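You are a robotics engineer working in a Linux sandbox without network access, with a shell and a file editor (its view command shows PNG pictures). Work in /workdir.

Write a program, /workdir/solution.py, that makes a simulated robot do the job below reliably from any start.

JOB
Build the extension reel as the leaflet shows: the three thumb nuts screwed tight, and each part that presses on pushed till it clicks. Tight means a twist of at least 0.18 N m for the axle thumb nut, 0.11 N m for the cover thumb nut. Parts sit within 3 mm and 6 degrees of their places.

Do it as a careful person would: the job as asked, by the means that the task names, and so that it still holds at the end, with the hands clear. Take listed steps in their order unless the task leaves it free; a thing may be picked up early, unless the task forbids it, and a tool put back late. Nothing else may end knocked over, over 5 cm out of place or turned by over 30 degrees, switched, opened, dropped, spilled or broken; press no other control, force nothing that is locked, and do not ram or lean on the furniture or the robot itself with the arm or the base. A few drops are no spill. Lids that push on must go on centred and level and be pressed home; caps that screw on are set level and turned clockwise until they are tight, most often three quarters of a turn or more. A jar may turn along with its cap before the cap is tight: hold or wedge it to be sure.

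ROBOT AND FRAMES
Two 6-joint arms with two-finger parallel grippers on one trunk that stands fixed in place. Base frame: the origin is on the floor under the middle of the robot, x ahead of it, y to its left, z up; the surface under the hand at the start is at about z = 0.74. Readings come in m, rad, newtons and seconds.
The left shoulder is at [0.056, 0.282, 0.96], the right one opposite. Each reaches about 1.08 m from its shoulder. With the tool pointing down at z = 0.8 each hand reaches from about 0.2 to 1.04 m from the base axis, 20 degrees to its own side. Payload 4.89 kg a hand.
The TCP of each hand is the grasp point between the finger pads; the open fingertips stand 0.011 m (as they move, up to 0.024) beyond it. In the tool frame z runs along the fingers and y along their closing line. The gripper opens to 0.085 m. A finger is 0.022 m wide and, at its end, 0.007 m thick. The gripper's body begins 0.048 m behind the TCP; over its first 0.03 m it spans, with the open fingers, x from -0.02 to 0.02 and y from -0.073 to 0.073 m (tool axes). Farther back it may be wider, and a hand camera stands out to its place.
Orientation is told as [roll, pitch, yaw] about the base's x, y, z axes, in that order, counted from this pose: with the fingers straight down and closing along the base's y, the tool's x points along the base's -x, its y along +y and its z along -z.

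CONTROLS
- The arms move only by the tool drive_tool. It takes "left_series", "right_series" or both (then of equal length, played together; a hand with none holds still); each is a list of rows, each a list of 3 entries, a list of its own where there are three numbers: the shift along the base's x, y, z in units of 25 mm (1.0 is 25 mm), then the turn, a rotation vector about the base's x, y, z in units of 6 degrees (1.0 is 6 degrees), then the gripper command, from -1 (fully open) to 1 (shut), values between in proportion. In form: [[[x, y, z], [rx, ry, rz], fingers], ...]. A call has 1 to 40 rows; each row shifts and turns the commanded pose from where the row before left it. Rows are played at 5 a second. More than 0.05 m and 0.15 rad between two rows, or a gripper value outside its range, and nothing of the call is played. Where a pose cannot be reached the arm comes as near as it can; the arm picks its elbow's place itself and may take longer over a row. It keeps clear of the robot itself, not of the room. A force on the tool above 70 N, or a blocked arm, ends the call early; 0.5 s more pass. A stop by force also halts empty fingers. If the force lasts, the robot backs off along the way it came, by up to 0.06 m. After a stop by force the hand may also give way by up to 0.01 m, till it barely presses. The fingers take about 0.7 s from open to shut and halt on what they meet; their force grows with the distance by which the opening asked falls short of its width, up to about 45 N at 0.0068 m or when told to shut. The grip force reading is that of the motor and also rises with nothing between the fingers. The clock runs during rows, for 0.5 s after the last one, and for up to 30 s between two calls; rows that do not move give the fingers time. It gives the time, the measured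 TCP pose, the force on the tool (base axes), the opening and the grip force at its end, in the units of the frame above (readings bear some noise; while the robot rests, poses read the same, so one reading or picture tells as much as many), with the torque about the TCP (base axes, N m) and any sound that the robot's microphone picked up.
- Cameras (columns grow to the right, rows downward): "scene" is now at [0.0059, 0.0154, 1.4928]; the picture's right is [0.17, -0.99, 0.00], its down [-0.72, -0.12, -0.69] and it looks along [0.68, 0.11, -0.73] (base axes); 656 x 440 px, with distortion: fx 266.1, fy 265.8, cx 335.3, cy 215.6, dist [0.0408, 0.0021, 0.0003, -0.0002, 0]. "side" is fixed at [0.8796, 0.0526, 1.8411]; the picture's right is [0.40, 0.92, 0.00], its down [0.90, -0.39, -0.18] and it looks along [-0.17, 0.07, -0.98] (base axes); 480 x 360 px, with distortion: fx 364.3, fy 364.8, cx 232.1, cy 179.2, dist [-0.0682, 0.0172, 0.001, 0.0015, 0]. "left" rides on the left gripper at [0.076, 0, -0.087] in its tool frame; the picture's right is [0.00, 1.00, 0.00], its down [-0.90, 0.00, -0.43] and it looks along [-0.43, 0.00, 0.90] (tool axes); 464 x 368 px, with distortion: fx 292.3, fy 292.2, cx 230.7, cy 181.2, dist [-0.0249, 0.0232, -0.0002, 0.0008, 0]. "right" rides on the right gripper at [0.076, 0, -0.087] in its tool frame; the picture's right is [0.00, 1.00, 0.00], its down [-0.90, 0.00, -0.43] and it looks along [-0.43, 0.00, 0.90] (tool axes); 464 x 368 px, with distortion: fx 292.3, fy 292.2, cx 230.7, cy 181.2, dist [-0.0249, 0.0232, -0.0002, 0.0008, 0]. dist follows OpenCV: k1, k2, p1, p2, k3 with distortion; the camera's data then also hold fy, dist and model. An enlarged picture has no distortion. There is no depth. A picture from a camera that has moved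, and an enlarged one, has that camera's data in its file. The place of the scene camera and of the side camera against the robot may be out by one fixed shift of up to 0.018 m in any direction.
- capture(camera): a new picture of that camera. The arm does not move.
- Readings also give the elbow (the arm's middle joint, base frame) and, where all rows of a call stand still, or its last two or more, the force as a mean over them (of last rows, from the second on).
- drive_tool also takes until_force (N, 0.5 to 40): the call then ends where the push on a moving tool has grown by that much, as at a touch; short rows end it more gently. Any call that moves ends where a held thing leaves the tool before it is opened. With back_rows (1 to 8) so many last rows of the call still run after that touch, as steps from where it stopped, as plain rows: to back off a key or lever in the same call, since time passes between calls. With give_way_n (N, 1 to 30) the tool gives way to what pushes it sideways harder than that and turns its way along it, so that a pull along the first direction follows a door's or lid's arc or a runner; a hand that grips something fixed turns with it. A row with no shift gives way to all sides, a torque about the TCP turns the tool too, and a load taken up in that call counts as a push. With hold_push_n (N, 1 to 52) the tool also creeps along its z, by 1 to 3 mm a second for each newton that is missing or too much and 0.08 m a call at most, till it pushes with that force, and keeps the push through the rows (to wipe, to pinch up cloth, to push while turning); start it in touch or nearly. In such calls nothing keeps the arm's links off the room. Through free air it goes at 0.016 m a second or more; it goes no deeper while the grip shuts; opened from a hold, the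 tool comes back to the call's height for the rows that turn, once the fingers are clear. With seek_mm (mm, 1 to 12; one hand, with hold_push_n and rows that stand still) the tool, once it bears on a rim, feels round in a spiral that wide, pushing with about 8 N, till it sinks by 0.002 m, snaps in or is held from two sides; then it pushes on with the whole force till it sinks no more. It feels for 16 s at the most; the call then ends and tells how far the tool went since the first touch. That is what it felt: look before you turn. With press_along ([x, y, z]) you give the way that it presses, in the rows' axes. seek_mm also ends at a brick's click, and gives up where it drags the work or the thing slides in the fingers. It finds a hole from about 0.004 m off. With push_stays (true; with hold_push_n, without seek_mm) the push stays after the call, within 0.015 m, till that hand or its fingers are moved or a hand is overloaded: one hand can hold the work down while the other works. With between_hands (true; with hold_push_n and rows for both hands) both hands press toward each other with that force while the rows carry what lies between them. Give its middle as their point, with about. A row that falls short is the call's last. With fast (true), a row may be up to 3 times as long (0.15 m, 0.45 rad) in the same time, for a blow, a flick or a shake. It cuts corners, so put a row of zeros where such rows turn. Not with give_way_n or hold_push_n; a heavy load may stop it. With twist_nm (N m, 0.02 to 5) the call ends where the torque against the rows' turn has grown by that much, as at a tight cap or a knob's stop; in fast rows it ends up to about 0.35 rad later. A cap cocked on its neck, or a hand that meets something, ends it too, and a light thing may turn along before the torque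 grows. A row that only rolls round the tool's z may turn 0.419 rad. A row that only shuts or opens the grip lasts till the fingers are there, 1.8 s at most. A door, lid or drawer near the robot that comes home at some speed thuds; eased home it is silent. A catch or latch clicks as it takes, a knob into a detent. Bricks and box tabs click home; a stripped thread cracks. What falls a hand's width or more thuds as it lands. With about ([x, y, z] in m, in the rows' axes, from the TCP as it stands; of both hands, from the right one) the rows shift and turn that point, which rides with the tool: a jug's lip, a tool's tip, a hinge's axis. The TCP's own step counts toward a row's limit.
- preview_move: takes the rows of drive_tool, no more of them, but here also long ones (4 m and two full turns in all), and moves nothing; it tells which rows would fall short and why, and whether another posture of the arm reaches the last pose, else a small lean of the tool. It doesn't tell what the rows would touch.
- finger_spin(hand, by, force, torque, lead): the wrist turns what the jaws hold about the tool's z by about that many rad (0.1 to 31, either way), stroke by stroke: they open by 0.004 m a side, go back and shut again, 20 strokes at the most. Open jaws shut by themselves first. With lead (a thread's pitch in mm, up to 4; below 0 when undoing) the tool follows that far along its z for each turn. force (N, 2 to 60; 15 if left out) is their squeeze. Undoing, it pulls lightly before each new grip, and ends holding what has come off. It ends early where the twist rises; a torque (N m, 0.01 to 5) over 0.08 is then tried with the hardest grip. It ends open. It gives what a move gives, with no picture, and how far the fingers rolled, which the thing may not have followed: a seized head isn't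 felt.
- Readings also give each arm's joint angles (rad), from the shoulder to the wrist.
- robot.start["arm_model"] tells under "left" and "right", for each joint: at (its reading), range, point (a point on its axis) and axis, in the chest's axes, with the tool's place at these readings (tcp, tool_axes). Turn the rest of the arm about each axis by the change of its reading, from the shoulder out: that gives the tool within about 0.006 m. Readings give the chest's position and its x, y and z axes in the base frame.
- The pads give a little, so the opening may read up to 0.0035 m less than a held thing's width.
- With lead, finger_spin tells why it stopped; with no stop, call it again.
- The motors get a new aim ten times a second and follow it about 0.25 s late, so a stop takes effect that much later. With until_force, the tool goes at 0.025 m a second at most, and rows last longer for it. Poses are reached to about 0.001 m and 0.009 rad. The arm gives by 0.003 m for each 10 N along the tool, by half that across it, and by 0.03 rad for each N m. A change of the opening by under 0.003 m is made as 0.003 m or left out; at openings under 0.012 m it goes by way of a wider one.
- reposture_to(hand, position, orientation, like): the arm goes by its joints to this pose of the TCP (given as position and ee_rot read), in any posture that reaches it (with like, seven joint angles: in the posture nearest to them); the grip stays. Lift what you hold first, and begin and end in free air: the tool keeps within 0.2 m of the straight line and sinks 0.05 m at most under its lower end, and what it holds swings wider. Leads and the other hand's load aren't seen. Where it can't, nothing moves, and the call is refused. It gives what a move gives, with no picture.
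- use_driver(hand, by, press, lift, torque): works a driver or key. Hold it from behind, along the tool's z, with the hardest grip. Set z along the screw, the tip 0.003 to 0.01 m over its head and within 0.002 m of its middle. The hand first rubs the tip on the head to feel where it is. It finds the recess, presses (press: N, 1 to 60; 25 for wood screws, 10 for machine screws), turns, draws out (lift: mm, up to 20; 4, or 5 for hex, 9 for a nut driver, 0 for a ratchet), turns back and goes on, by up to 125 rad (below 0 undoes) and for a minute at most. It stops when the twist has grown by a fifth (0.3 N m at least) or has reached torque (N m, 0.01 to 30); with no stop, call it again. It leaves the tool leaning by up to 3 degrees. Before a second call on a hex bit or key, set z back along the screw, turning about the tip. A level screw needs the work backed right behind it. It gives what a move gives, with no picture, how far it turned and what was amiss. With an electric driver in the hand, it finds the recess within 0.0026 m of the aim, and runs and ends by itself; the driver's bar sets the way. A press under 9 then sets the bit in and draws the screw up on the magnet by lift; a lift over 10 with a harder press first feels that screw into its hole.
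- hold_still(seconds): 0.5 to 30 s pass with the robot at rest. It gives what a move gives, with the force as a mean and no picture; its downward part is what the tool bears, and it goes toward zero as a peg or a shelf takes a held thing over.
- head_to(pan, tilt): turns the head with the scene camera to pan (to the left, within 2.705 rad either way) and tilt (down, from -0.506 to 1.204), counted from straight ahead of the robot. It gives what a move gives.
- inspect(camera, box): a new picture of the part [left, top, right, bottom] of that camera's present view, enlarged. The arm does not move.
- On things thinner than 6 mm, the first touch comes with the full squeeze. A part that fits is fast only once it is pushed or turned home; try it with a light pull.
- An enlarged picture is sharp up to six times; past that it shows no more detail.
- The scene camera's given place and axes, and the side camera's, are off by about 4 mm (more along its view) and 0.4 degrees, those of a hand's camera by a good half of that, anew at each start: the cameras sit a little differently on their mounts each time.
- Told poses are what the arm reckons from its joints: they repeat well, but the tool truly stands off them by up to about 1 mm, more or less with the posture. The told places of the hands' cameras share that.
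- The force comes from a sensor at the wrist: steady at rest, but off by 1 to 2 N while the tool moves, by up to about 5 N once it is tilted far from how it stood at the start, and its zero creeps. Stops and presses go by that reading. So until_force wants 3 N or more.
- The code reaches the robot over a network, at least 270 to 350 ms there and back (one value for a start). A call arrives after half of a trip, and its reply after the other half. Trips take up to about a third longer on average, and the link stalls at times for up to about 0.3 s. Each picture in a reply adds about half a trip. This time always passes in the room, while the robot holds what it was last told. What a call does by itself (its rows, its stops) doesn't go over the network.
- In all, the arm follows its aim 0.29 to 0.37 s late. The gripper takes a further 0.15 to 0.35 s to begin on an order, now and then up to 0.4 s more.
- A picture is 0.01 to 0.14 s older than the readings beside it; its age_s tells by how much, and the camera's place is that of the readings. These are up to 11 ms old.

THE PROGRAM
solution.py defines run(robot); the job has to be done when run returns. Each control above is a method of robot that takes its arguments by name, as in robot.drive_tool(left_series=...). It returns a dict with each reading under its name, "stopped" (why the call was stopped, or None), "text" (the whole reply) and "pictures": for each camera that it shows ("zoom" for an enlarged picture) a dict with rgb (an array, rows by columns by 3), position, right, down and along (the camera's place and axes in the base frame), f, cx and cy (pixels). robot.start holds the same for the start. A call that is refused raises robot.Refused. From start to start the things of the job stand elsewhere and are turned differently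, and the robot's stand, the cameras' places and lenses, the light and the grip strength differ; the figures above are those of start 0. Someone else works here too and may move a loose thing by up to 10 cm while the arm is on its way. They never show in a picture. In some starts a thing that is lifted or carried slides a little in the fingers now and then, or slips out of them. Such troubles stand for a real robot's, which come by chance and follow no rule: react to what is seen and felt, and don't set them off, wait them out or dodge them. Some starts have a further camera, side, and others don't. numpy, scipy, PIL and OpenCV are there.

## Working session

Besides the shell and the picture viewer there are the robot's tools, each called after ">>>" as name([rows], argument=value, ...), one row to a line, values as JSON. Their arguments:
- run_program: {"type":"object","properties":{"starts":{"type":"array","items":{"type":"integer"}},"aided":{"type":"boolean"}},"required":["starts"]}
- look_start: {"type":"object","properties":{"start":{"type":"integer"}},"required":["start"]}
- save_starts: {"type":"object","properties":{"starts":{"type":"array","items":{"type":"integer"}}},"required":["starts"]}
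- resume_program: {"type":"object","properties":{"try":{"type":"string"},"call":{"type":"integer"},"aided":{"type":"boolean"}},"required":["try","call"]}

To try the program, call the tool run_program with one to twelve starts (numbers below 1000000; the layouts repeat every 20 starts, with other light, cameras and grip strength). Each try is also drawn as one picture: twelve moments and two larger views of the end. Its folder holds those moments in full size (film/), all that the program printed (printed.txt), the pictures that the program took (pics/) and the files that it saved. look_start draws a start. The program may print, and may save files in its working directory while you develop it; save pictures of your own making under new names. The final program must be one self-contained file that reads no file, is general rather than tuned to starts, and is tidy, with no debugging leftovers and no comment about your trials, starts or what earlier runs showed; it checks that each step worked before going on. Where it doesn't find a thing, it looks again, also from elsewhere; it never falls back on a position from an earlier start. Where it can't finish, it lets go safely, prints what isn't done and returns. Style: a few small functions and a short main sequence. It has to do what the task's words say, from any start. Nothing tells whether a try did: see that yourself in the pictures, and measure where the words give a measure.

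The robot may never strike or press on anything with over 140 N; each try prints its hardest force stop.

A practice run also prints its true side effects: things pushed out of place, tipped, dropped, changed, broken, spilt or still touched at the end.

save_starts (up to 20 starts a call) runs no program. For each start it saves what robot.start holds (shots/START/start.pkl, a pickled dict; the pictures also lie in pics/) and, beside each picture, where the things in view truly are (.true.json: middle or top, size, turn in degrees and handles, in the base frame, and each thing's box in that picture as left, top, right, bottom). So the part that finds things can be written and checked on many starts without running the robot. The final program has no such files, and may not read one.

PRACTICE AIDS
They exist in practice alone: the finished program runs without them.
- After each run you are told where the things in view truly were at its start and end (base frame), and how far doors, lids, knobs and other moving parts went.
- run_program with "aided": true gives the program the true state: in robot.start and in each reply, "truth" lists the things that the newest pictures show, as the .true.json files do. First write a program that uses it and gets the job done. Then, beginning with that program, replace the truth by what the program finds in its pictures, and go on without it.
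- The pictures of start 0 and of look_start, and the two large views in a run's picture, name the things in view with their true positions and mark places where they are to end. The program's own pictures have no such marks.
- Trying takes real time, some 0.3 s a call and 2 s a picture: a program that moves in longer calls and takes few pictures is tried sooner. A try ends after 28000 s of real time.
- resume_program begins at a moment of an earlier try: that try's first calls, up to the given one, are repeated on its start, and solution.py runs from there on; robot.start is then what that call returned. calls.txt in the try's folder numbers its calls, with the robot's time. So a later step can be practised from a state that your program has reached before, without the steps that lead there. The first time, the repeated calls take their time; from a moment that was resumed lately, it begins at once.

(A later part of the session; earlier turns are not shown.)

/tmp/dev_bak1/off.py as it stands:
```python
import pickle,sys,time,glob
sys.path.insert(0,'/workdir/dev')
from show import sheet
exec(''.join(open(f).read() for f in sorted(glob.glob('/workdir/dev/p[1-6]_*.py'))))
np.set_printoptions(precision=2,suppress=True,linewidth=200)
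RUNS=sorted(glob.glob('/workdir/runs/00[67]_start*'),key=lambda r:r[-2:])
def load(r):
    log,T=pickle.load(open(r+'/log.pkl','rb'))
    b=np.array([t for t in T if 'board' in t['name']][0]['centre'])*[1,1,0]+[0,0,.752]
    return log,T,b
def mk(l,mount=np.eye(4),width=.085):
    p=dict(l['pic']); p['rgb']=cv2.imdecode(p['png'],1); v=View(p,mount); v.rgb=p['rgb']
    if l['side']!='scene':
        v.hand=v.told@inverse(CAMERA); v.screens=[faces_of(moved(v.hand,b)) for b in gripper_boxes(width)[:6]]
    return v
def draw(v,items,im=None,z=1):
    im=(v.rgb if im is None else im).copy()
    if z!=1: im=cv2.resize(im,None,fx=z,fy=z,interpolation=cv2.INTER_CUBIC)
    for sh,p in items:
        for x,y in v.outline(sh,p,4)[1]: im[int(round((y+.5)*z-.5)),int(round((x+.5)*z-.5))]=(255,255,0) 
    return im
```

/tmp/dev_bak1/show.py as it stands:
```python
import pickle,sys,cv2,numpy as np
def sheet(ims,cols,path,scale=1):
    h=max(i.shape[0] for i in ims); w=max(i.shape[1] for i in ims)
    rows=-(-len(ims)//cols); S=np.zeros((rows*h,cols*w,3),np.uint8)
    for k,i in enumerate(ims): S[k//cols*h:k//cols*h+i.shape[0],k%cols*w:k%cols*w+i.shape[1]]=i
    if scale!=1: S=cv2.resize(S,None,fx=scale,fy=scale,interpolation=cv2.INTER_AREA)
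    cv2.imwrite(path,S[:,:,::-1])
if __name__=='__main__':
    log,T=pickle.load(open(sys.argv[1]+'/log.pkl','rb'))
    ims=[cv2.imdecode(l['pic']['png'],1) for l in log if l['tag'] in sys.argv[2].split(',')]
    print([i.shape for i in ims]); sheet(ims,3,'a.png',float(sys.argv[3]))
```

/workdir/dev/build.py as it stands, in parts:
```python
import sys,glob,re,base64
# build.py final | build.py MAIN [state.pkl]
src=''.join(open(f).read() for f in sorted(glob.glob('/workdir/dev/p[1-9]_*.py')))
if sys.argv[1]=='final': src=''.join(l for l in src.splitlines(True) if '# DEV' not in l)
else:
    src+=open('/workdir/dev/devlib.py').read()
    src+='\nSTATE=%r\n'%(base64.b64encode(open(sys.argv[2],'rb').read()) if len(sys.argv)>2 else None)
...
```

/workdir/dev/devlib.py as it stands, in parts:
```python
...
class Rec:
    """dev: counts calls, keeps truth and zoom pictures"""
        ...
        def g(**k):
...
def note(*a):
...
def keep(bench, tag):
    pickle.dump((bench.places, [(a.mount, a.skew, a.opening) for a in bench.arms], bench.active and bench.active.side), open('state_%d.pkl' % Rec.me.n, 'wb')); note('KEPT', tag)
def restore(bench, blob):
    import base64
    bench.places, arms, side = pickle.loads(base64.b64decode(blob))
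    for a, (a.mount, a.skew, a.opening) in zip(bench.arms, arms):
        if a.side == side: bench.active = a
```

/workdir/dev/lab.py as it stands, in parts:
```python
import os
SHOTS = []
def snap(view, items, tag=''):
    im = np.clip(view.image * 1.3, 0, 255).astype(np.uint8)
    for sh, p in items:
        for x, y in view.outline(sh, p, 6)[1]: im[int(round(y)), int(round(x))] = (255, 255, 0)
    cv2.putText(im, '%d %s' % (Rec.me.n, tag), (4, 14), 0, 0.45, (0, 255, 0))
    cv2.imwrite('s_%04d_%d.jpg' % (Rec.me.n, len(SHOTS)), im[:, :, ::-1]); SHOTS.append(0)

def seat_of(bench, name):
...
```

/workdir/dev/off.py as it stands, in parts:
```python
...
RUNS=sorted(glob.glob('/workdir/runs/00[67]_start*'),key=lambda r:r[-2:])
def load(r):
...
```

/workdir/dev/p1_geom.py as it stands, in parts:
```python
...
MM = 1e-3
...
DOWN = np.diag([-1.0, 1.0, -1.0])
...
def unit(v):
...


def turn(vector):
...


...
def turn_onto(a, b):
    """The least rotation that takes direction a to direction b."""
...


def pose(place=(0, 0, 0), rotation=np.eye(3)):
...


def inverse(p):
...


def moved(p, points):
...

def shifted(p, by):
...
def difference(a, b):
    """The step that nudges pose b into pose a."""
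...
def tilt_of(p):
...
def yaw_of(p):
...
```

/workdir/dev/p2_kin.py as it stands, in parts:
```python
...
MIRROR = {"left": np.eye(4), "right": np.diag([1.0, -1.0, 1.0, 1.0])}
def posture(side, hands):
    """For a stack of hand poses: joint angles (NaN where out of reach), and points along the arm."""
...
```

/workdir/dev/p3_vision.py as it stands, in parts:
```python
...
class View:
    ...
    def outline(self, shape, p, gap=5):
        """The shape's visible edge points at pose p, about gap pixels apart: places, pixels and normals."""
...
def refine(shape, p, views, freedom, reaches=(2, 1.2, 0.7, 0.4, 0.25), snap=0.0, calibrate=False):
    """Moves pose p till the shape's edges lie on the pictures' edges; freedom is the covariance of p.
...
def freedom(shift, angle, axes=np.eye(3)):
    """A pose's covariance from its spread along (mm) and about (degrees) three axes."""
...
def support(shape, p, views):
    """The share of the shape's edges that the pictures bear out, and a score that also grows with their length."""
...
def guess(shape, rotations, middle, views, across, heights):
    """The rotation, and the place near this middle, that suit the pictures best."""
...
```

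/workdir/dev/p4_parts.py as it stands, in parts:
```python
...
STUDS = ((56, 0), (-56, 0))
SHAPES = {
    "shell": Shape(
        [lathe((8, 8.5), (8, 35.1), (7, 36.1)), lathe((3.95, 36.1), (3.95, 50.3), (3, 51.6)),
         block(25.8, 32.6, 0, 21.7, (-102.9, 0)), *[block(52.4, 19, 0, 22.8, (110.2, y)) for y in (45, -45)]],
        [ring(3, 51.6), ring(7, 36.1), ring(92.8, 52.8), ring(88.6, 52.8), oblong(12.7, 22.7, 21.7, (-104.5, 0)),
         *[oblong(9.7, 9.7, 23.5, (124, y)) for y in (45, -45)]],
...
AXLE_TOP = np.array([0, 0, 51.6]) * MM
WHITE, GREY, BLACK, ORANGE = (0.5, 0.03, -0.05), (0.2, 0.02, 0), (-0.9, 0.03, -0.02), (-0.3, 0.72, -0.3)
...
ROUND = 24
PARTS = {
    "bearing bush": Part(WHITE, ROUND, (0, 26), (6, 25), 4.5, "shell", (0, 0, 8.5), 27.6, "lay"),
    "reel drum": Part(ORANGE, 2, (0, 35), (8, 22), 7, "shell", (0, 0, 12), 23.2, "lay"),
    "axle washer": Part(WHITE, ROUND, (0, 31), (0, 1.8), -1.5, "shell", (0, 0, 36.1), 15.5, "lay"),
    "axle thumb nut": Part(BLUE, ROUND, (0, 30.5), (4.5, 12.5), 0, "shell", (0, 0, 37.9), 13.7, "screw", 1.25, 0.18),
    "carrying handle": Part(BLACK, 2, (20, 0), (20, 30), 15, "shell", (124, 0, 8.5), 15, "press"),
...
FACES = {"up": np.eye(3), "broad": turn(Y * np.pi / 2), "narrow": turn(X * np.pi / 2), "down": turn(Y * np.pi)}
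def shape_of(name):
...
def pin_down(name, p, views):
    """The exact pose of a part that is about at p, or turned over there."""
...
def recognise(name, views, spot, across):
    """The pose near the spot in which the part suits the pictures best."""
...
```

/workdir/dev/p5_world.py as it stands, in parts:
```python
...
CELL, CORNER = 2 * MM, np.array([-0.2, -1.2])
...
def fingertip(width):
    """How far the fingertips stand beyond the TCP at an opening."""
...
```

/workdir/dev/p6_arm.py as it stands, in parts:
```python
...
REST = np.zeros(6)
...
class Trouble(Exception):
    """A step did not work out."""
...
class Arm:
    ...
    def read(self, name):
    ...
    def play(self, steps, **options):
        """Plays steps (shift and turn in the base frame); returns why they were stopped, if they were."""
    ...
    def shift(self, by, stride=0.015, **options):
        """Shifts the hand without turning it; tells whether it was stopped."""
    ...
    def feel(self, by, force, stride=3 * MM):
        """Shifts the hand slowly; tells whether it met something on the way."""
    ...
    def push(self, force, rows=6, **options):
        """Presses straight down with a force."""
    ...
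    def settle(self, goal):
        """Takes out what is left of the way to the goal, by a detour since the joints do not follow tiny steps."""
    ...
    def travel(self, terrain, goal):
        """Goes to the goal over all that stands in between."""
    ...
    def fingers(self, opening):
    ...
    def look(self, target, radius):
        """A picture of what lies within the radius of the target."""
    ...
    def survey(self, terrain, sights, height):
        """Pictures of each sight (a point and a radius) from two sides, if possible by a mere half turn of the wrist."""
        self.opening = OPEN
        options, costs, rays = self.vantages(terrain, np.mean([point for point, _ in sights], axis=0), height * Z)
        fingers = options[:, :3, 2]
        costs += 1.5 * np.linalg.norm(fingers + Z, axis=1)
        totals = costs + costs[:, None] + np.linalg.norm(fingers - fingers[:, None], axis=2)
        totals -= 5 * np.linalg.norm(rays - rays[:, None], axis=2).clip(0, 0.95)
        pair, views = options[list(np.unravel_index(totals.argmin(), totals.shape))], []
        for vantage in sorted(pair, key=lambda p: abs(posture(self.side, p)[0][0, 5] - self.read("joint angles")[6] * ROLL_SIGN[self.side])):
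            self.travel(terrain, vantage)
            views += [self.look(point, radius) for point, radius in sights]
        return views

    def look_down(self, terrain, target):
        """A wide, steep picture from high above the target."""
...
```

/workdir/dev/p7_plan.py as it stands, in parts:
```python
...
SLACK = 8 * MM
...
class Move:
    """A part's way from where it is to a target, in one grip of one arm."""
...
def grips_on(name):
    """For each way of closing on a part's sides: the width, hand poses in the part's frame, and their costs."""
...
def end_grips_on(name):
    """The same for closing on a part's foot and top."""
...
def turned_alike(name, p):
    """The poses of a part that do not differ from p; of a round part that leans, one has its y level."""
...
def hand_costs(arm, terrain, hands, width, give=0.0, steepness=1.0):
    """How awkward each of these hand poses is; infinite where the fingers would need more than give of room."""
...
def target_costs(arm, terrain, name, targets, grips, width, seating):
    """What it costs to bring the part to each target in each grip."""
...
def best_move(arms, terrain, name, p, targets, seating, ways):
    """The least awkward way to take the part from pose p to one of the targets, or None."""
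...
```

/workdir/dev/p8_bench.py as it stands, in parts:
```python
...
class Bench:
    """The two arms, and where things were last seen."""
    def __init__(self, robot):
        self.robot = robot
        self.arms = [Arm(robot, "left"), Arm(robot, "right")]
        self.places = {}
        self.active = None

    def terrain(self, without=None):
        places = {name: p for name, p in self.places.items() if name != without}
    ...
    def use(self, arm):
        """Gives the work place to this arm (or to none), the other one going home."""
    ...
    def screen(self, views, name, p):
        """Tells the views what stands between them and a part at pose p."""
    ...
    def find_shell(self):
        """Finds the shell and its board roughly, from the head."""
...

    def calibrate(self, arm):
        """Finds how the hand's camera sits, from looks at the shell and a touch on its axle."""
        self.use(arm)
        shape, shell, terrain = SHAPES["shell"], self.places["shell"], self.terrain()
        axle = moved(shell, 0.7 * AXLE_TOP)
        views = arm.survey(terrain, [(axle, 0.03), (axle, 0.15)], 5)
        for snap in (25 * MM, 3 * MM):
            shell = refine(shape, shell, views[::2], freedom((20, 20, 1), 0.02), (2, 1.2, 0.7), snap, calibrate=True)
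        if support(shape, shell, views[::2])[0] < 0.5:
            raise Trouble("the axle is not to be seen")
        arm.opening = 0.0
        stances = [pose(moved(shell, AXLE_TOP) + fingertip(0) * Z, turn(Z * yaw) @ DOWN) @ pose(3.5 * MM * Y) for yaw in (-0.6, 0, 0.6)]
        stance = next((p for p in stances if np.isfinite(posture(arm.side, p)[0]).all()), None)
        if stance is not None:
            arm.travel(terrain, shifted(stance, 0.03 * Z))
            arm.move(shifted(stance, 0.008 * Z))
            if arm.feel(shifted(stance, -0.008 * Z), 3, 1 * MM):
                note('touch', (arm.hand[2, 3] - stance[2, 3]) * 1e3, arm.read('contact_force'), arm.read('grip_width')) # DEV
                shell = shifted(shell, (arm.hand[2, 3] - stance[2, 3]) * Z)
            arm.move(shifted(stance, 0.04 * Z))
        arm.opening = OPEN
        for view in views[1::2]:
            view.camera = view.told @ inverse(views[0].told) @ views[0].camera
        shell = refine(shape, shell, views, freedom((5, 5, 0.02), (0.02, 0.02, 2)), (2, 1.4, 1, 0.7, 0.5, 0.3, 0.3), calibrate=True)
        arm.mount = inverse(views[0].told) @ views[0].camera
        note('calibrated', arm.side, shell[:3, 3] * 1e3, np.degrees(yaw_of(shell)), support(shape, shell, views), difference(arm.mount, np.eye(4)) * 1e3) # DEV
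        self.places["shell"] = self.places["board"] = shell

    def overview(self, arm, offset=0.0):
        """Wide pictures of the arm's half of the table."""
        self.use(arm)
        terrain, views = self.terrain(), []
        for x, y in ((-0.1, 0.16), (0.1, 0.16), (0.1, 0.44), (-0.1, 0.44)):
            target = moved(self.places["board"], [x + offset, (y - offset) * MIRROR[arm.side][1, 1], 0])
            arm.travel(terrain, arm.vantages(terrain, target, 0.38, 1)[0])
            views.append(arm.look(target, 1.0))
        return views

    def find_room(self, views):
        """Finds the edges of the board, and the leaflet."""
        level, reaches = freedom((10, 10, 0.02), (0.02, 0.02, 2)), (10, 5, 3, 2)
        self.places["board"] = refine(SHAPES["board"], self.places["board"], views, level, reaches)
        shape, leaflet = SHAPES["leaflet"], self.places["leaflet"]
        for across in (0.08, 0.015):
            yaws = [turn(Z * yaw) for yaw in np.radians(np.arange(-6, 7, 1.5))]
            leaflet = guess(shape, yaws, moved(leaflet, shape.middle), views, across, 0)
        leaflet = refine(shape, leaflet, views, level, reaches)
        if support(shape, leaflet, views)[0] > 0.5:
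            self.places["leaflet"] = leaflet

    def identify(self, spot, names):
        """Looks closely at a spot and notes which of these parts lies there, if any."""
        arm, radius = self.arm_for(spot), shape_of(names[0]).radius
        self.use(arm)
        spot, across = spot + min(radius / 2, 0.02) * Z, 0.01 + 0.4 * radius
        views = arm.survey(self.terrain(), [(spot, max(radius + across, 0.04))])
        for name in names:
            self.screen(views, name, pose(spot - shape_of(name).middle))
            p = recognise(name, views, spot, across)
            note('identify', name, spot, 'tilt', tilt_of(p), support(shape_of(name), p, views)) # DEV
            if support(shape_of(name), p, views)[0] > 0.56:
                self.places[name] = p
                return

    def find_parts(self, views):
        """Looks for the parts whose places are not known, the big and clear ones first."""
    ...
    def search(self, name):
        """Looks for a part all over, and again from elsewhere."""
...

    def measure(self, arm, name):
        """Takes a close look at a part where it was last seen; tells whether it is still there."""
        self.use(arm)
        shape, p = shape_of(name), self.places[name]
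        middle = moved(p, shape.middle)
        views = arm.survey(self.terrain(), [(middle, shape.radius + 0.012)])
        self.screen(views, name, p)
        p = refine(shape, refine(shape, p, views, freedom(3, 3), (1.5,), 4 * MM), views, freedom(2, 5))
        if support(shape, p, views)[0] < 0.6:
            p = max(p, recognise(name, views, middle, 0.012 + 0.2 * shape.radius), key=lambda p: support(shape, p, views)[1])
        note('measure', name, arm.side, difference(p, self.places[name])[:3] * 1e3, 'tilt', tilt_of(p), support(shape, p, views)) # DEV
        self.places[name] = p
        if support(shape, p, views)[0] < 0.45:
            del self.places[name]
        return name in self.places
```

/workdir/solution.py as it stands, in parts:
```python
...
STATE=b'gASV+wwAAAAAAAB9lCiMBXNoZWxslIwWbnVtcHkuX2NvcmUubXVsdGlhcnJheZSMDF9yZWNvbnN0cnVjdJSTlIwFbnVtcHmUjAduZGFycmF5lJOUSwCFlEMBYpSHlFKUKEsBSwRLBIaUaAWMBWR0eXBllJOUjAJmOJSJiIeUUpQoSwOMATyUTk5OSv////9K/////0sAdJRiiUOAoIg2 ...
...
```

```bash
cd /workdir && python3 - <<'E'
s=open('dev/p6_arm.py').read()
s=s.replace("""        for vantage in sorted(pair, key=lambda p: abs(posture(self.side, p)[0][0, 5] - self.read("joint angles")[6] * ROLL_SIGN[self.side])):
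""","""        rolls = posture(self.side, [self.hand, *pair])[0][:, 5]
        for vantage in pair[np.argsort(np.abs(rolls[1:] - rolls[0]))]:
""")
open('dev/p6_arm.py','w').write(s)

s=open('dev/p8_bench.py').read()
s=s.replace("""        self.places = {}
        self.active = None
""","""        self.places = {}
        self.fitted = ["shell"]
        self.active = None
""")
a=s.index("    def calibrate"); b=s.index("    def find_room")
s=s[:a]+'''    def calibrate(self, arm):
        """Finds how the hand's camera sits, from looks at the shell from far and near and a touch on its axle."""
        self.use(arm)
        shape, shell, views = SHAPES["shell"], self.places["shell"], []
        for height, radius, snap in ((0.19, 0.04, 25 * MM), (0.11, 0.025, 3 * MM), (0.05, 0.02, 2 * MM)):
            axle = moved(shell, 0.7 * AXLE_TOP)
            views += arm.survey(self.terrain(), [(axle, radius), (axle, 0.15)], height)
            for view in views:
                view.camera = view.told @ arm.mount
            shell = refine(shape, shell, views[::2], freedom((20, 20, 1), 0.02), (2, 1.2, 0.7), snap, calibrate=True)
            arm.mount = inverse(views[0].told) @ views[0].camera
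            note('cal', shell[:3, 3] * 1e3, support(shape, shell, views[::2]), difference(arm.mount, np.eye(4)) * 1e3) # DEV
            if support(shape, shell, views[::2])[0] < 0.5:
                raise Trouble("the axle is not to be seen")
        shell = self.touch_axle(arm, shell)
        for view in views:
            view.camera = view.told @ arm.mount
        shell = refine(shape, shell, views, freedom((5, 5, 0.02), (0.02, 0.02, 2)), (2, 1.4, 1, 0.7, 0.5, 0.3, 0.3), calibrate=True)
        arm.mount = inverse(views[0].told) @ views[0].camera
        note('calibrated', arm.side, shell[:3, 3] * 1e3, np.degrees(yaw_of(shell)), support(shape, shell, views), difference(arm.mount, np.eye(4)) * 1e3) # DEV
        self.places["shell"] = self.places["board"] = shell

    def touch_axle(self, arm, shell):
        """The shell's pose at the height at which a fingertip feels its axle."""
        arm.opening = 0.0
        stances = [pose(moved(shell, AXLE_TOP) + fingertip(0) * Z, turn(Z * yaw) @ DOWN) @ pose(3.5 * MM * Y) for yaw in (0, 1, -1)]
        stance = next((p for p in stances if np.isfinite(posture(arm.side, shifted(p, 0.03 * Z))[0]).all()), None)
        if stance is not None:
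            arm.travel(self.terrain(), shifted(stance, 0.03 * Z))
            arm.shift(-0.022 * Z)
            if arm.feel(-0.016 * Z, 3, 1.2 * MM):
                note('touch', (arm.hand[2, 3] - stance[2, 3]) * 1e3, arm.read('contact_force')) # DEV
                shell = shifted(shell, (arm.hand[2, 3] - stance[2, 3]) * Z)
            arm.shift(0.04 * Z)
        return shell

    def overview(self, arm, offset=0.0):
        """Wide pictures of the arm's half of the table."""
        self.use(arm)
        terrain, side = self.terrain(), MIRROR[arm.side][1, 1]
        return [arm.look_down(terrain, moved(self.places["board"], [x + offset, (y - offset) * side, 0]))
                for x, y in ((-0.1, 0.16), (0.1, 0.16), (0.1, 0.44), (-0.1, 0.44))]

'''+s[b:]
s=s.replace("views = arm.survey(self.terrain(), [(spot, max(radius + across, 0.04))])","views = arm.survey(self.terrain(), [(spot, max(radius + across, 0.04))], 0.07 + 0.7 * radius)")
a=s.index("    def measure")
s=s[:a]+'''    def measure(self, arm, name):
        """Takes a close look at a part where it was last seen, and at what it goes onto if that is near."""
        self.use(arm)
        shape, p, base = shape_of(name), self.places[name], PARTS[name].base
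        middle = moved(p, shape.middle)
        near = np.linalg.norm(difference(p, self.seat(name))[:2]) < 0.02
        sights = [(middle, shape.radius + 0.012), (middle, max(0.07, shape.radius))][:1 + near]
        views = arm.survey(self.terrain(), sights, 0.045 + 0.8 * shape.radius)
        if near:
            self.follow(base, views, name)
        views = views[::len(sights)]
        self.screen(views, name, p)
        p = pin_down(name, refine(shape, p, views, freedom(3, 3), (1.5,), 4 * MM), views)
        if support(shape, p, views)[0] < 0.6:
            p = max(p, recognise(name, views, middle, 0.012 + 0.2 * shape.radius), key=lambda p: support(shape, p, views)[1])
        note('measure', name, arm.side, difference(p, self.places[name])[:3] * 1e3, 'tilt', tilt_of(p), support(shape, p, views)) # DEV
        snap(views[0], [(shape, p)], name) # DEV
        self.places[name] = p
        if support(shape, p, views)[0] < 0.45:
            del self.places[name]
            raise Trouble(f"the {name} is not where it was")

    def seat(self, name):
        return self.places[PARTS[name].base] @ pose(np.array(PARTS[name].seat) * MM)

    def carry_along(self, names, name, p):
        """Notes that a fitted part is at pose p, and these others with it."""
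        change = p @ inverse(self.places[name])
        self.places.update({other: change @ self.places[other] for other in names})

    def follow(self, name, views, rider=None):
        """Notes how the reel has shifted, by a fitted part that the pictures show; tells whether they do."""
        shape, p, level = shape_of(name), self.places[name], freedom((3, 3, 1), (0.01, 0.01, 1.5))
        self.screen(views, name, p)
        p = refine(shape, refine(shape, p, views, level, (1.5,), 3 * MM), views, level)
        note('follow', name, difference(p, self.places[name])[:3] * 1e3, np.degrees(difference(p, self.places[name])[5]), support(shape, p, views)) # DEV
        snap(views[0], [(shape, p)], name) # DEV
        if support(shape, p, views)[0] > 0.5:
            self.carry_along(self.fitted, name, p)
        return support(shape, p, views)[0] > 0.5

    def find_reel(self, arm):
        """Finds from high above how the shell stands, and how the drum is turned in it."""
        self.use(arm)
        views = arm.survey(self.terrain(), [(moved(self.places["shell"], [0.06, 0, 0.03]), 1.0)], 0.17)
        rotor = [name for name in self.fitted[2:] if name == "reel drum" or PARTS[name].base != "shell"]
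        for name, names, across in (("shell", self.fitted, 0.12), (next(reversed([n for n in rotor if PARTS[n].tint == ORANGE]), None), rotor, 0.012)):
            if name:
                shape, p = shape_of(name), self.places[name]
                for view in views:
                    view.screens = view.fingers
                for across, step in ((across, 4), (0.012, 1)):
                    yaws = [turn(Z * yaw) @ p[:3, :3] for yaw in np.radians(np.arange(-10, 11) * step)]
                    p = guess(shape, yaws, moved(p, shape.middle), views, across, 0)
                    self.screen(views, name, p)
                p = refine(shape, p, views, freedom((3, 3, 1), (0.01, 0.01, 2)), (3, 2, 1.2, 0.7))
                note('find_reel', name, difference(p, self.places[name])[:3] * 1e3, np.degrees(difference(p, self.places[name])[5]), support(shape, p, views)) # DEV
                snap(views[0], [(shape, p)], name) # DEV
                self.carry_along(names, name, p)

    def measure_seat(self, arm, name):
        """Takes a close look at where a part is to go."""
        self.use(arm)
        part = PARTS[name]
        marks = {"carrying handle": [(0, 45), (0, -45)], "drum cover": STUDS}.get(name, [(0, 0)])
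        for _ in range(2):
            sights = [(moved(self.seat(name), np.array([*mark, part.entry]) * MM), 0.035 if part.alike == 1 else 0.022) for mark in marks]
            if self.follow(part.base, arm.survey(self.terrain(), sights, 0.02 + 0.035 * len(marks))):
                return
            self.find_reel(arm)
        raise Trouble(f"the place for the {name} is not to be seen")
'''
open('dev/p8_bench.py','w').write(s)
E
cat > dev/p9_work.py <<'E'


# ---------------------------------------------------------------- carrying

HANDLE = "carrying handle"
MEETING = pose([0.62, 0, 0.96], turn(Y * -0.5))


def free_spots(bench, name, arms):
    """A few places on the board with room for the part, near it, and within easy reach of one of these arms."""
    board, terrain = bench.places["board"], bench.terrain(name)
    points = moved(board, np.mgrid[-0.115:0.116:0.023, -0.36:0.361:0.02, :1].reshape(3, -1).T)
    crowded = [terrain.height(points, round((shape_of(name).radius + room) / CELL)) > board[2, 3] + 3 * MM for room in (0.01, 0.03, 0.05)]
    hands = np.array([pose(point + 0.08 * Z, DOWN) for point in points])
    reached = np.any([posture(arm.side, hands)[0][:, 2] > 0.65 for arm in arms], axis=0)
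    costs = np.tensordot([9, 0.6, 0.2], crowded, 1) + 2 * ~reached + np.linalg.norm(points - bench.places[name][:3, 3], axis=1)
    spots = []
    for _ in range(3):
        spots.append(points[costs.argmin()])
        costs += 1.0 * (np.linalg.norm(points - spots[-1], axis=1) < 0.08)
    return spots


def resting_on(name, spot, rotation):
    """The pose in which a part, so turned, rests with its middle over the spot."""
    shape = shape_of(name)
    return pose(spot - rotation @ shape.middle * [1, 1, 0] - Z * (shape.points @ rotation[2]).min(), rotation)


def giving_move(arm, terrain, p):
    """The grip on the lying handle from which the other hand can take it upright."""
    side, moves = MIRROR[arm.side][1, 1], []
    for width, grips, costs in end_grips_on(HANDLE):
        for flip in turned_alike(HANDLE, pose()):
            turned = flip @ grips
            suits = (turned[:, 1, 3] * side > 0) & (turned[:, 1, 0] * side > 0.5) & (turned[:, 0, 2] > 0.9) & (turned[:, 1, 2] * side < 0.01)
            for start in turned_alike(HANDLE, p):
                totals = hand_costs(arm, terrain, start @ turned[suits], width) + costs[suits] + 2 * turned[suits, 1, 2] * side
                moves += [Move(total, arm, width, grip, start, MEETING) for total, grip in zip(totals, turned[suits]) if np.isfinite(total)]
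    return min(moves, key=lambda move: move.cost, default=None)


def plan(bench, name, arms):
    """The next move toward a part's seat: onto it, else upright onto the board, else laid down anew."""
    p, terrain, ways = bench.places[name], bench.terrain(name), grips_on(name)
    seats = turned_alike(name, bench.seat(name))
    if tilt_of(p) < 40 and (move := best_move(arms, terrain, name, p, seats, True, ways)):
        return move, "seat"
    if name == HANDLE and (moves := [move for arm in arms if (move := giving_move(arm, terrain, p))]):
        return min(moves, key=lambda move: move.cost), "hand over"
    fitters = [arm for arm in bench.arms
               if any(np.isfinite(target_costs(arm, terrain, name, seats, grips, width, True)).any() for width, grips, _ in ways)]
    spots = free_spots(bench, name, fitters or bench.arms)
    upright = [resting_on(name, spot, turn(Z * yaw)) for spot in spots for yaw in np.radians(np.arange(0, 360, 22.5))]
    if move := best_move(arms, terrain, name, p, np.array(upright), False, ways):
        return move, "stand"
    lying = [turned_alike(name, resting_on(name, spots[0], turn(Z * yaw) @ FACES["broad"])) for yaw in np.radians([120, 150, 180, 210, 240])]
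    if move := best_move(arms, terrain, name, p, np.vstack(lying), False, ways + end_grips_on(name)):
        return move, "lay"
    raise Trouble(f"the {name} cannot be gripped where it lies")


def close_on(bench, arm, name, p, width):
    """Shuts the fingers on a part at pose p."""
    arm.fingers(width - 8 * MM)
    note('grip', name, width * 1e3, arm.width * 1e3, arm.read('finger_force'), arm.read('contact_force')) # DEV
    if abs(arm.width - width) > 4 * MM:
        arm.fingers(width + SLACK)
        raise Trouble(f"the fingers missed the {name}")
    arm.load, arm.held = name, inverse(arm.hand) @ p
    bench.places.pop(name, None)


def take(bench, name, move):
    """Grips a part and lifts it."""
    arm, shape, hand = move.arm, shape_of(name), move.start @ move.grip
    out = unit(Z - hand[:3, 1] * hand[2, 1])
    arm.opening = move.width + SLACK
    arm.travel(bench.terrain(), shifted(hand, 0.055 * out))
    views = [arm.look(moved(move.start, shape.middle), shape.radius + 0.01)]
    bench.screen(views, name, move.start)
    p = refine(shape, move.start, views, freedom((1, 1, 0.05), 0.01))
    note('pregrasp', difference(p, move.start)[:3] * 1e3, support(shape, p, views)) # DEV
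    if support(shape, p, views)[0] < 0.35:
        raise Trouble(f"the {name} is not where it was")
    arm.shift(hand[:3, 3] + 0.035 * out - arm.hand[:3, 3])
    if arm.feel(hand[:3, 3] - arm.hand[:3, 3], 5, 5 * MM) and np.linalg.norm(hand[:3, 3] - arm.hand[:3, 3]) > 2.5 * MM:
        raise Trouble(f"the fingers met something on their way to the {name}")
    close_on(bench, arm, name, move.start, move.width)
    arm.shift(0.05 * out)


def check_hold(bench, arm, width):
    """Looks at the part in the fingers and notes how it sits there now."""
    name, shape = arm.load, shape_of(arm.load)
    if arm.width < width - 5 * MM:
        arm.load = None
        raise Trouble(f"the {name} slipped out of the fingers")
    views = [arm.look(moved(arm.hand @ arm.held, shape.middle), shape.radius + 0.008)]
    before = arm.hand @ arm.held
    sight = turn_onto(Z, unit(moved(before, shape.middle) - views[0].camera[:3, 3]))
    p = refine(shape, before, views, freedom((1, 1, 0.1), 1, sight))
    if support(shape, p, views)[0] < 0.5 or np.linalg.norm(difference(p, before)[:3] @ arm.hand[:3, [0, 2]]) > 1 * MM:
        swings = [turn(arm.hand[:3, 1] * angle) @ before[:3, :3] for angle in np.radians(np.arange(-40, 41, 5))]
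        tries = [p, guess(shape, swings, moved(before, shape.middle), views, 6 * MM, 6 * MM)]
        tries = [refine(shape, q, views, freedom((4, 1, 4), (1, 8, 2), arm.hand[:3, :3]), (2, 1.2, 0.7, 0.7, 0.4, 0.25)) for q in tries]
        p = max(tries, key=lambda q: support(shape, q, views)[1])
        note('SLID') # DEV
    d = difference(inverse(arm.hand) @ p, arm.held) # DEV
    note('hold', d[:3] * 1e3, np.degrees(d[3:]), support(shape, p, views), arm.width * 1e3) # DEV
    snap(views[0], [(shape, p)], 'hold') # DEV
    if support(shape, p, views)[0] < 0.4:
        raise Trouble(f"the {name} does not sit in the fingers as it should")
    arm.held = inverse(arm.hand) @ p


def bring_over(bench, arm, width, target):
    """Brings the part in the fingers to a pose in the air."""
    for _ in range(2):
        if not np.isfinite(posture(arm.side, target @ inverse(arm.held))[0]).all():
            raise Trouble(f"the {arm.load} cannot be brought to its place in this grip")
        arm.travel(bench.terrain(), target @ inverse(arm.held))
        check_hold(bench, arm, width)
        if np.linalg.norm(difference(arm.hand @ arm.held, target)[:3]) < 2 * MM:
            return


def release(bench, arm):
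    """Opens the fingers a little and draws them off the part."""
    hand = arm.hand
    bench.places[arm.load], arm.load = hand @ arm.held, None
    arm.fingers(arm.width + SLACK)
    arm.shift(0.05 * unit(Z - hand[:3, 1] * hand[2, 1]), 0.01)


def set_down(bench, arm, width, target):
    bring_over(bench, arm, width, shifted(target, 0.035 * Z))
    arm.move(shifted(target, 0.015 * Z) @ inverse(arm.held))
    arm.feel(-0.021 * Z, 3, 2 * MM)
    note('set down', difference(arm.hand @ arm.held, target)[:3] * 1e3) # DEV
    if (arm.hand @ arm.held)[2, 3] > target[2, 3] + 6 * MM:
        raise Trouble(f"something is in the way of the {arm.load}")
    release(bench, arm)


def insert(bench, arm, width, seat):
    """Brings the part in the fingers into its place, as far as it goes without much force."""
    name, part = arm.load, PARTS[arm.load]
    seat = min(turned_alike(name, bench.seat(name)), key=lambda p: np.linalg.norm(difference(p, seat)[3:]))

    def height():
        note('  at', difference(arm.hand @ arm.held, seat)[:3] * 1e3, arm.read('contact_force')) # DEV
        return ((arm.hand @ arm.held)[2, 3] - seat[2, 3]) / MM

    bring_over(bench, arm, width, shifted(seat, (part.entry + 25) * MM * Z))
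    ready = shifted(seat, (part.entry + 5) * MM * Z) @ inverse(arm.held)
    arm.move(ready)
    arm.settle(ready)
    arm.feel(-(part.entry + 8) * MM * Z, 4, 2 * MM)
    if height() > part.entry - 2.5:
        arm.push(12, 3, seek_mm=3)
    if height() > part.entry - 2:
        raise Trouble(f"the {name} does not go into its place")
    if part.finish == "press":
        for force in (15, 30, 45):
            arm.push(force)
            height()
    elif part.finish == "lay" and height() > 1.5:
        arm.push(20)
        height()
    release(bench, arm)


def hand_over(bench, giver, width):
    """Passes the handle to the other hand, which gets it by its sides; returns that arm, its grip's width and the seat."""
    taker = bench.arms[giver is bench.arms[0]]
    side, seats = MIRROR[taker.side][1, 1], turned_alike(HANDLE, bench.seat(HANDLE))
    (across, grips, costs), = grips_on(HANDLE)
    grips, costs = np.vstack([flip @ grips for flip in turned_alike(HANDLE, pose())]), np.tile(costs, 2)
    suits = (grips[:, 1, 3] * side > 8 * MM) & (grips[:, 1, 0] * side > 0.5) & (grips[:, 1, 2] * side < -0.3)
    totals = target_costs(taker, bench.terrain(), HANDLE, seats, grips[suits], across, True) + costs[suits, None]
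    grip, seat = np.unravel_index(totals.argmin(), totals.shape)
    bring_over(bench, giver, width, MEETING)
    p, shape = giver.hand @ giver.held, shape_of(HANDLE)
    hand = p @ grips[suits][grip]
    note('handover', totals.min(), grips[suits][grip][:3, 2:].T, inverse(giver.held)[:3, 2:].T) # DEV
    taker.opening = across + 3 * SLACK
    taker.travel(bench.terrain(), hand @ pose(-0.15 * Z))
    taker.move(hand @ pose(-0.06 * Z))
    views = [taker.look(moved(p, shape.middle), 0.07)]
    q = refine(shape, refine(shape, p, views, freedom(2, 1), (2,), 5 * MM), views, freedom(1.5, 1))
    note('taker sees', difference(q, p)[:3] * 1e3, np.degrees(difference(q, p)[3:]), support(shape, q, views)) # DEV
    snap(views[0], [(shape, q)], 'taker') # DEV
    p = q
    if taker.feel((p @ grips[suits][grip])[:3, 3] - taker.hand[:3, 3], 6, 5 * MM):
        raise Trouble("the hands met")
    close_on(bench, taker, HANDLE, p, across)
    giver.load = None
    giver.fingers(width + 2 * SLACK)
    giver.shift(-0.1 * giver.hand[:3, 2])
    bench.use(taker)
    return taker, across, seats[seat]


def bring(bench, name):
    """Takes a part one move nearer to its seat."""
    move, kind = plan(bench, name, bench.arms)
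    if kind in ("seat", "hand over"):
        bench.measure_seat(move.arm if kind == "seat" else bench.arms[move.arm is bench.arms[0]], name)
    bench.measure(move.arm, name)
    move, now = plan(bench, name, [move.arm])
    note('PLAN', name, move.arm.side, kind, now, move.cost, 'lean', 180 - tilt_of(move.grip), 'pick', 180 - tilt_of(move.start @ move.grip), 'tips', moved(move.grip, [0, 0, fingertip(move.width)]) * 1e3) # DEV
    if now != kind:
        return
    take(bench, name, move)
    if kind == "hand over":
        insert(bench, *hand_over(bench, move.arm, move.width))
    else:
        (insert if kind == "seat" else set_down)(bench, move.arm, move.width, move.target)


# ---------------------------------------------------------------- making fast

def standing(bench, name):
    """How far a part stands beside and above its seat (mm) and how much it is turned against it (degrees)."""
    seat, p = bench.seat(name), bench.places[name]
    p = bench.places[name] = min(turned_alike(name, p), key=lambda p: np.linalg.norm(difference(p, seat)[3:]))
    off = difference(p, seat)
    note('standing', name, off[:3] * 1e3, np.degrees(off[3:])) # DEV
    return np.linalg.norm(off[:2]) / MM, off[2] / MM, np.degrees(np.linalg.norm(off[3:5 if PARTS[name].alike == ROUND else 6]))


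def screw_tight(bench, arm, name):
    """Runs a nut down its thread, then tightens it while pressing the reel onto the board."""
    part, p = PARTS[name], bench.places[name]
    width = part.widths[1] * MM
    stances = np.array([pose(p[:3, 3] + (part.zone[0] * MM + fingertip(width)) * Z, turn(Z * yaw) @ DOWN) for yaw in np.arange(0, 6.28, 0.2)])
    stance = stances[np.nanargmin(np.abs(posture(arm.side, stances)[0][:, 5] - 2.0))]
    arm.opening = width + SLACK
    arm.travel(bench.terrain(), shifted(stance, 0.04 * Z))
    arm.settle(shifted(stance, 0.04 * Z))
    arm.feel(-0.04 * Z, 5, 5 * MM)
    for _ in range(8):
        arm.reading = bench.robot.finger_spin(hand=arm.side, by=31, force=15, torque=0.07, lead=part.pitch)
        note('spun', difference(arm.hand, stance)[:3] * 1e3, arm.width * 1e3) # DEV
        if "twist" in arm.reading["text"]:
            break
    arm.opening = arm.width
    arm.play([np.r_[0, 0, 0, 0, 0, 0.4]] * int(max(0, (1.5 - posture(arm.side, arm.hand)[0][0, 5]) / 0.4)) + [REST])
    arm.fingers(0)
    arm.push(8, 3)
    zero = arm.read("wrist_torque")[2]
    for _ in range(12):
        arm.play([np.r_[0, 0, 0, 0, 0, -0.02]] * 2, hold_push_n=8)
        note('  twist', np.degrees(yaw_of(arm.hand @ DOWN)), arm.read("wrist_torque")[2] - zero, arm.hand[2, 3] * 1e3) # DEV
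        if arm.read("wrist_torque")[2] - zero > 4 * part.twist:
            break
    arm.fingers(width + SLACK)
    arm.shift(0.05 * Z)
    bench.places[name] = pose([*p[:2, 3], bench.seat(name)[2, 3]], p[:3, :3])
    bench.find_reel(arm)


def build(bench, name):
    part = PARTS[name]
    for _ in range(3):
        bring(bench, name)
        bench.measure(bench.active, name)
        aside, above, turned = standing(bench, name)
        if aside < 3 and turned < 6:
            break
    keep(bench, name + ' in')  # DEV
    if part.finish == "screw":
        screw_tight(bench, bench.active, name)
        bench.measure(bench.active, name)
        standing(bench, name)
    bench.fitted.append(name)
    keep(bench, name)  # DEV
E
python3 - <<'E'
s=open('/workdir/dev/devlib.py').read()
s=s.replace("bench.active and bench.active.side), open","bench.active and bench.active.side, bench.fitted), open")
s=s.replace("bench.places, arms, side = pickle.loads(base64.b64decode(blob))","bench.places, arms, side, bench.fitted = pickle.loads(base64.b64decode(blob))")
s+='''SHOTS = []
def snap(view, items, tag=''):
    im = np.clip(view.image * 1.3, 0, 255).astype(np.uint8)
    for sh, p in items:
        for x, y in view.outline(sh, p, 6)[1]: im[int(round(y)), int(round(x))] = (255, 255, 0)
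    cv2.putText(im, '%d %s' % (Rec.me.n, tag), (4, 14), 0, 0.45, (0, 255, 0))
    cv2.imwrite('s_%04d_%03d.jpg' % (Rec.me.n, len(SHOTS)), im[:, :, ::-1]); SHOTS.append(0)
'''
open('/workdir/dev/devlib.py','w').write(s)
E
cat > dev/exp5.py <<'E'

def run(robot):
    robot = Rec(robot); bench = Bench(robot); t0 = time.time()
    if STATE: restore(bench, STATE)
    else:
        for arm in bench.arms: arm.move(arm.home)
        bench.find_shell(); views = []
        for arm in bench.arms:
            bench.calibrate(arm); views += bench.overview(arm)
        bench.find_room(views); bench.find_parts(views); keep(bench, 'found')
    for name in PARTS:
        if name not in bench.fitted:
            if name not in bench.places: bench.search(name)
            build(bench, name); note('real', time.time() - t0)
    bench.use(None)
E
python3 dev/build.py exp5
```

```text
1448 lines
```

```bash
cd /workdir && cat > dev/t9.py <<'E'
import sys,os
sys.argv=[sys.argv[0]]+sys.argv[1:]
exec(open('/workdir/dev/off.py').read())
for f in sorted(glob.glob('/workdir/dev/p[7-9]_*.py')): exec(open(f).read())
note=lambda *a:None
W=pickle.load(open('dev/places.pkl','rb')); R={**pickle.load(open('dev/fits0.pkl','rb')),**pickle.load(open('dev/fits1.pkl','rb'))}
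class Rob:
    start={'pictures':{s:dict(f=292,cx=230,cy=181,rgb=np.zeros((368,464,3))) for s in ('left','right')},**{s+'_grip_width':.085 for s in ('left','right')}}
for r in RUNS[int(sys.argv[1])::2]:
    pl=dict(W[r]); pl['shell']=shifted(pl['shell'],-.6*MM*Z); pl['board']=shifted(pl['board'],-.6*MM*Z)
    for (rr,tag),p in R.items():
        if rr==r: pl[tag[0] if tag[0] in PARTS else tag[0]+(' 2' if tag[0]+' 1' in pl else ' 1')]=p
    b=Bench(Rob()); b.places=pl; out=[]; t0=time.time()
    for n,part in PARTS.items():
        p=pl[n]
        if n=='axle washer' and p[2,2]<0: pl[n]=p@pose([0,0,.0018],turn(X*np.pi))
        s=n.split()[-1][:4]+':'
        for _ in range(4):
            try: m,k=plan(b,n,b.arms)
            except Trouble: s+='NONE'; break
            s+='%s%s%.1f '%(m.arm.side[0].upper(),k[:4],m.cost)
            if k=='hand over':
                tk=b.arms[m.arm is b.arms[0]]; side=MIRROR[tk.side][1,1]; (w,G,c),=grips_on(HANDLE); G=np.vstack([f@G for f in turned_alike(HANDLE,pose())]); c=np.tile(c,2)
                su=(G[:,1,3]*side>8*MM)&(G[:,1,0]*side>.5)&(G[:,1,2]*side<-.3)
                tot=target_costs(tk,b.terrain(n),n,turned_alike(n,b.seat(n)),G[su],w,True)+c[su,None]; g=G[su][np.unravel_index(tot.argmin(),tot.shape)[0]]
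                s+='[%.1f %s %s %s %s]'%(tot.min(),posture(m.arm.side,MEETING@m.grip)[0][0].round(1),posture(tk.side,MEETING@g)[0][0].round(1),m.grip[:3,2],g[:3,2]); break
            pl[n]=m.target
            if k=='seat': break
        pl[n]=b.seat(n); out.append(s)
    print(r[-2:],'| '.join(out),'%.0fs'%(time.time()-t0),flush=True)
E
(OMP_NUM_THREADS=1 python3 dev/t9.py 0 > o0.txt 2>&1 & OMP_NUM_THREADS=1 python3 dev/t9.py 1 > o1.txt 2>&1; wait); cat o0.txt o1.txt
```

```text
20 bush:Lseat0.3 | drum:Lseat0.4 | wash:Lseat1.0 | nut:Lstan1.2 Lseat0.3 | hand:Rhand2.6 [2.7 [nan nan nan nan nan nan] [ 0.4  0.3  1.9  2.8  1.4 -1.2] [0.98 0.2  0.  ] [-0.   -0.38 -0.92]]| guid:Lstan4.2 Lseat0.6 | cove:Rseat0.1 | 1:Rseat0.1 | 2:Rseat0.2 | cuto:Rlay1.0 Rstan3.4 Rseat1.1 | butt:Rseat1.5 | grip:Rlay0.1 Rstan2.1 Rseat0.1 | modu:Lseat0.9  15s
23 bush:Lseat0.8 | drum:Rseat0.4 | wash:Lseat1.0 | nut:Lseat0.4 | hand:Rhand1.8 [2.7 [nan nan nan nan nan nan] [ 0.4  0.3  1.9  2.8  1.4 -1.2] [0.92 0.38 0.  ] [-0.   -0.38 -0.92]]| guid:Lstan2.9 Lseat0.4 | cove:Rseat0.1 | 1:Rseat0.1 | 2:Rseat0.1 | cuto:Rstan3.5 Rseat1.2 | butt:Rseat1.6 | grip:Rstan1.9 Rseat0.1 | modu:Rseat0.9  13s
26 bush:Lseat0.9 | drum:Lseat0.3 | wash:Lseat1.0 | nut:Lseat0.9 | hand:Lseat4.3 | guid:Lstan3.0 Lseat0.6 | cove:Rseat0.1 | 1:Rstan0.1 Lseat0.3 | 2:Rstan0.6 Rseat0.1 | cuto:Rlay1.0 Rstan3.4 Rseat1.9 | butt:Rseat2.4 | grip:Rstan2.0 Rseat0.1 | modu:Lseat1.1  17s
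30 bush:Lseat0.9 | drum:Lseat0.3 | wash:Lseat1.0 | nut:Lstan1.8 Lseat0.3 | hand:Rhand1.8 [3.4 [nan nan nan nan nan nan] [ 0.4  0.3  1.9  2.8  1.4 -1.2] [ 1. -0. -0.] [-0.   -0.38 -0.92]]| guid:Llay0.9 Lstan3.4 Lseat0.4 | cove:Rseat0.1 | 1:Lseat0.4 | 2:Rlay0.2 Rstan2.5 Rseat0.1 | cuto:Rlay1.9 Rstan3.6 Rseat1.9 | butt:Lseat1.6 | grip:Rlay0.3 Rstan2.8 Rseat0.1 | modu:Lseat1.0  16s
37 bush:Lseat0.9 | drum:Lseat0.4 | wash:Lseat1.0 | nut:Lseat0.3 | hand:Rhand1.0 [2.7 [nan nan nan nan nan nan] [ 0.4  0.3  1.9  2.8  1.4 -1.2] [0.92 0.38 0.  ] [-0.   -0.38 -0.92]]| guid:Llay0.9 Lstan3.4 Lseat0.4 | cove:Rseat0.1 | 1:Rseat0.1 | 2:Rlay1.4 Rstan2.5 Rseat0.1 | cuto:Rstan3.9 Rseat1.1 | butt:Rseat1.7 | grip:Rstan2.0 Rseat0.1 | modu:Lseat1.2  13s
22 bush:Lseat1.0 | drum:Lseat0.4 | wash:Lseat1.0 | nut:Lseat0.5 | hand:Rseat0.5 | guid:Lstan4.1 Rseat0.6 | cove:Rseat0.1 | 1:Rseat0.1 | 2:Rseat0.1 | cuto:Rstan4.3 Rseat1.1 | butt:Rseat1.6 | grip:Rstan2.1 Rseat0.1 | modu:Lseat1.0  10s
24 bush:Lseat0.9 | drum:Lseat0.4 | wash:Lseat1.0 | nut:Lseat1.4 | hand:Lhand1.0 [2.7 [nan nan nan nan nan nan] [ 0.4  0.3  1.9  2.8  1.4 -1.2] [ 0.92 -0.38  0.  ] [ 0.    0.38 -0.92]]| guid:Llay2.4 Lstan3.4 Lseat0.4 | cove:Rseat0.3 | 1:Rseat0.1 | 2:Rstan0.3 Rseat0.1 | cuto:Rlay1.2 Rstan3.4 Rseat1.1 | butt:Rseat1.6 | grip:Rstan2.0 Rseat0.1 | modu:Lseat1.0  14s
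28 bush:Rseat0.8 | drum:Lseat0.3 | wash:Lseat1.0 | nut:Lstan1.7 Lseat0.4 | hand:Rhand3.5 [3.1 [nan nan nan nan nan nan] [ 0.4  0.3  1.9  2.8  1.4 -1.2] [0.92 0.38 0.  ] [-0.   -0.38 -0.92]]| guid:Lstan4.4 Lseat0.4 | cove:Rseat0.1 | 1:Rseat0.1 | 2:Rlay0.3 Rstan2.4 Rseat0.1 | cuto:Rstan3.4 Rseat1.2 | butt:Rseat1.5 | grip:Rstan2.0 Rseat0.1 | modu:Lseat1.0  15s
35 bush:Lseat0.8 | drum:Lseat0.3 | wash:Lseat1.0 | nut:Lseat0.4 | hand:Rhand1.0 [6.9 [nan nan nan nan nan nan] [ 0.3  0.3  2.   2.9  1.1 -1.3] [0.92 0.38 0.  ] [-0.   -0.56 -0.83]]| guid:Lstan3.9 Lseat0.4 | cove:Rseat0.1 | 1:Rseat0.6 | 2:Rseat1.9 | cuto:Rlay1.0 Rstan3.3 Rseat1.1 | butt:Rstan7.9 Rseat1.5 | grip:Rlay1.5 Rstan2.3 Rseat0.1 | modu:Lseat1.0  11s
39 bush:Lseat0.8 | drum:Lseat0.3 | wash:Lseat1.0 | nut:Lseat0.4 | hand:Rhand1.2 [inf [nan nan nan nan nan nan] [ 0.1  1.2  0.9 -0.7  0.5 -1.8] [0.92 0.38 0.  ] [-0.   -0.83  0.56]]| guid:Llay0.9 Lstan3.4 Lseat0.6 | cove:Rseat0.2 | 1:Rseat0.1 | 2:Rseat0.1 | cuto:Rlay1.7 Rstan3.4 Rseat1.1 | butt:Rseat1.5 | grip:Rstan4.7 Rseat0.1 | modu:Rseat0.9  14s
```

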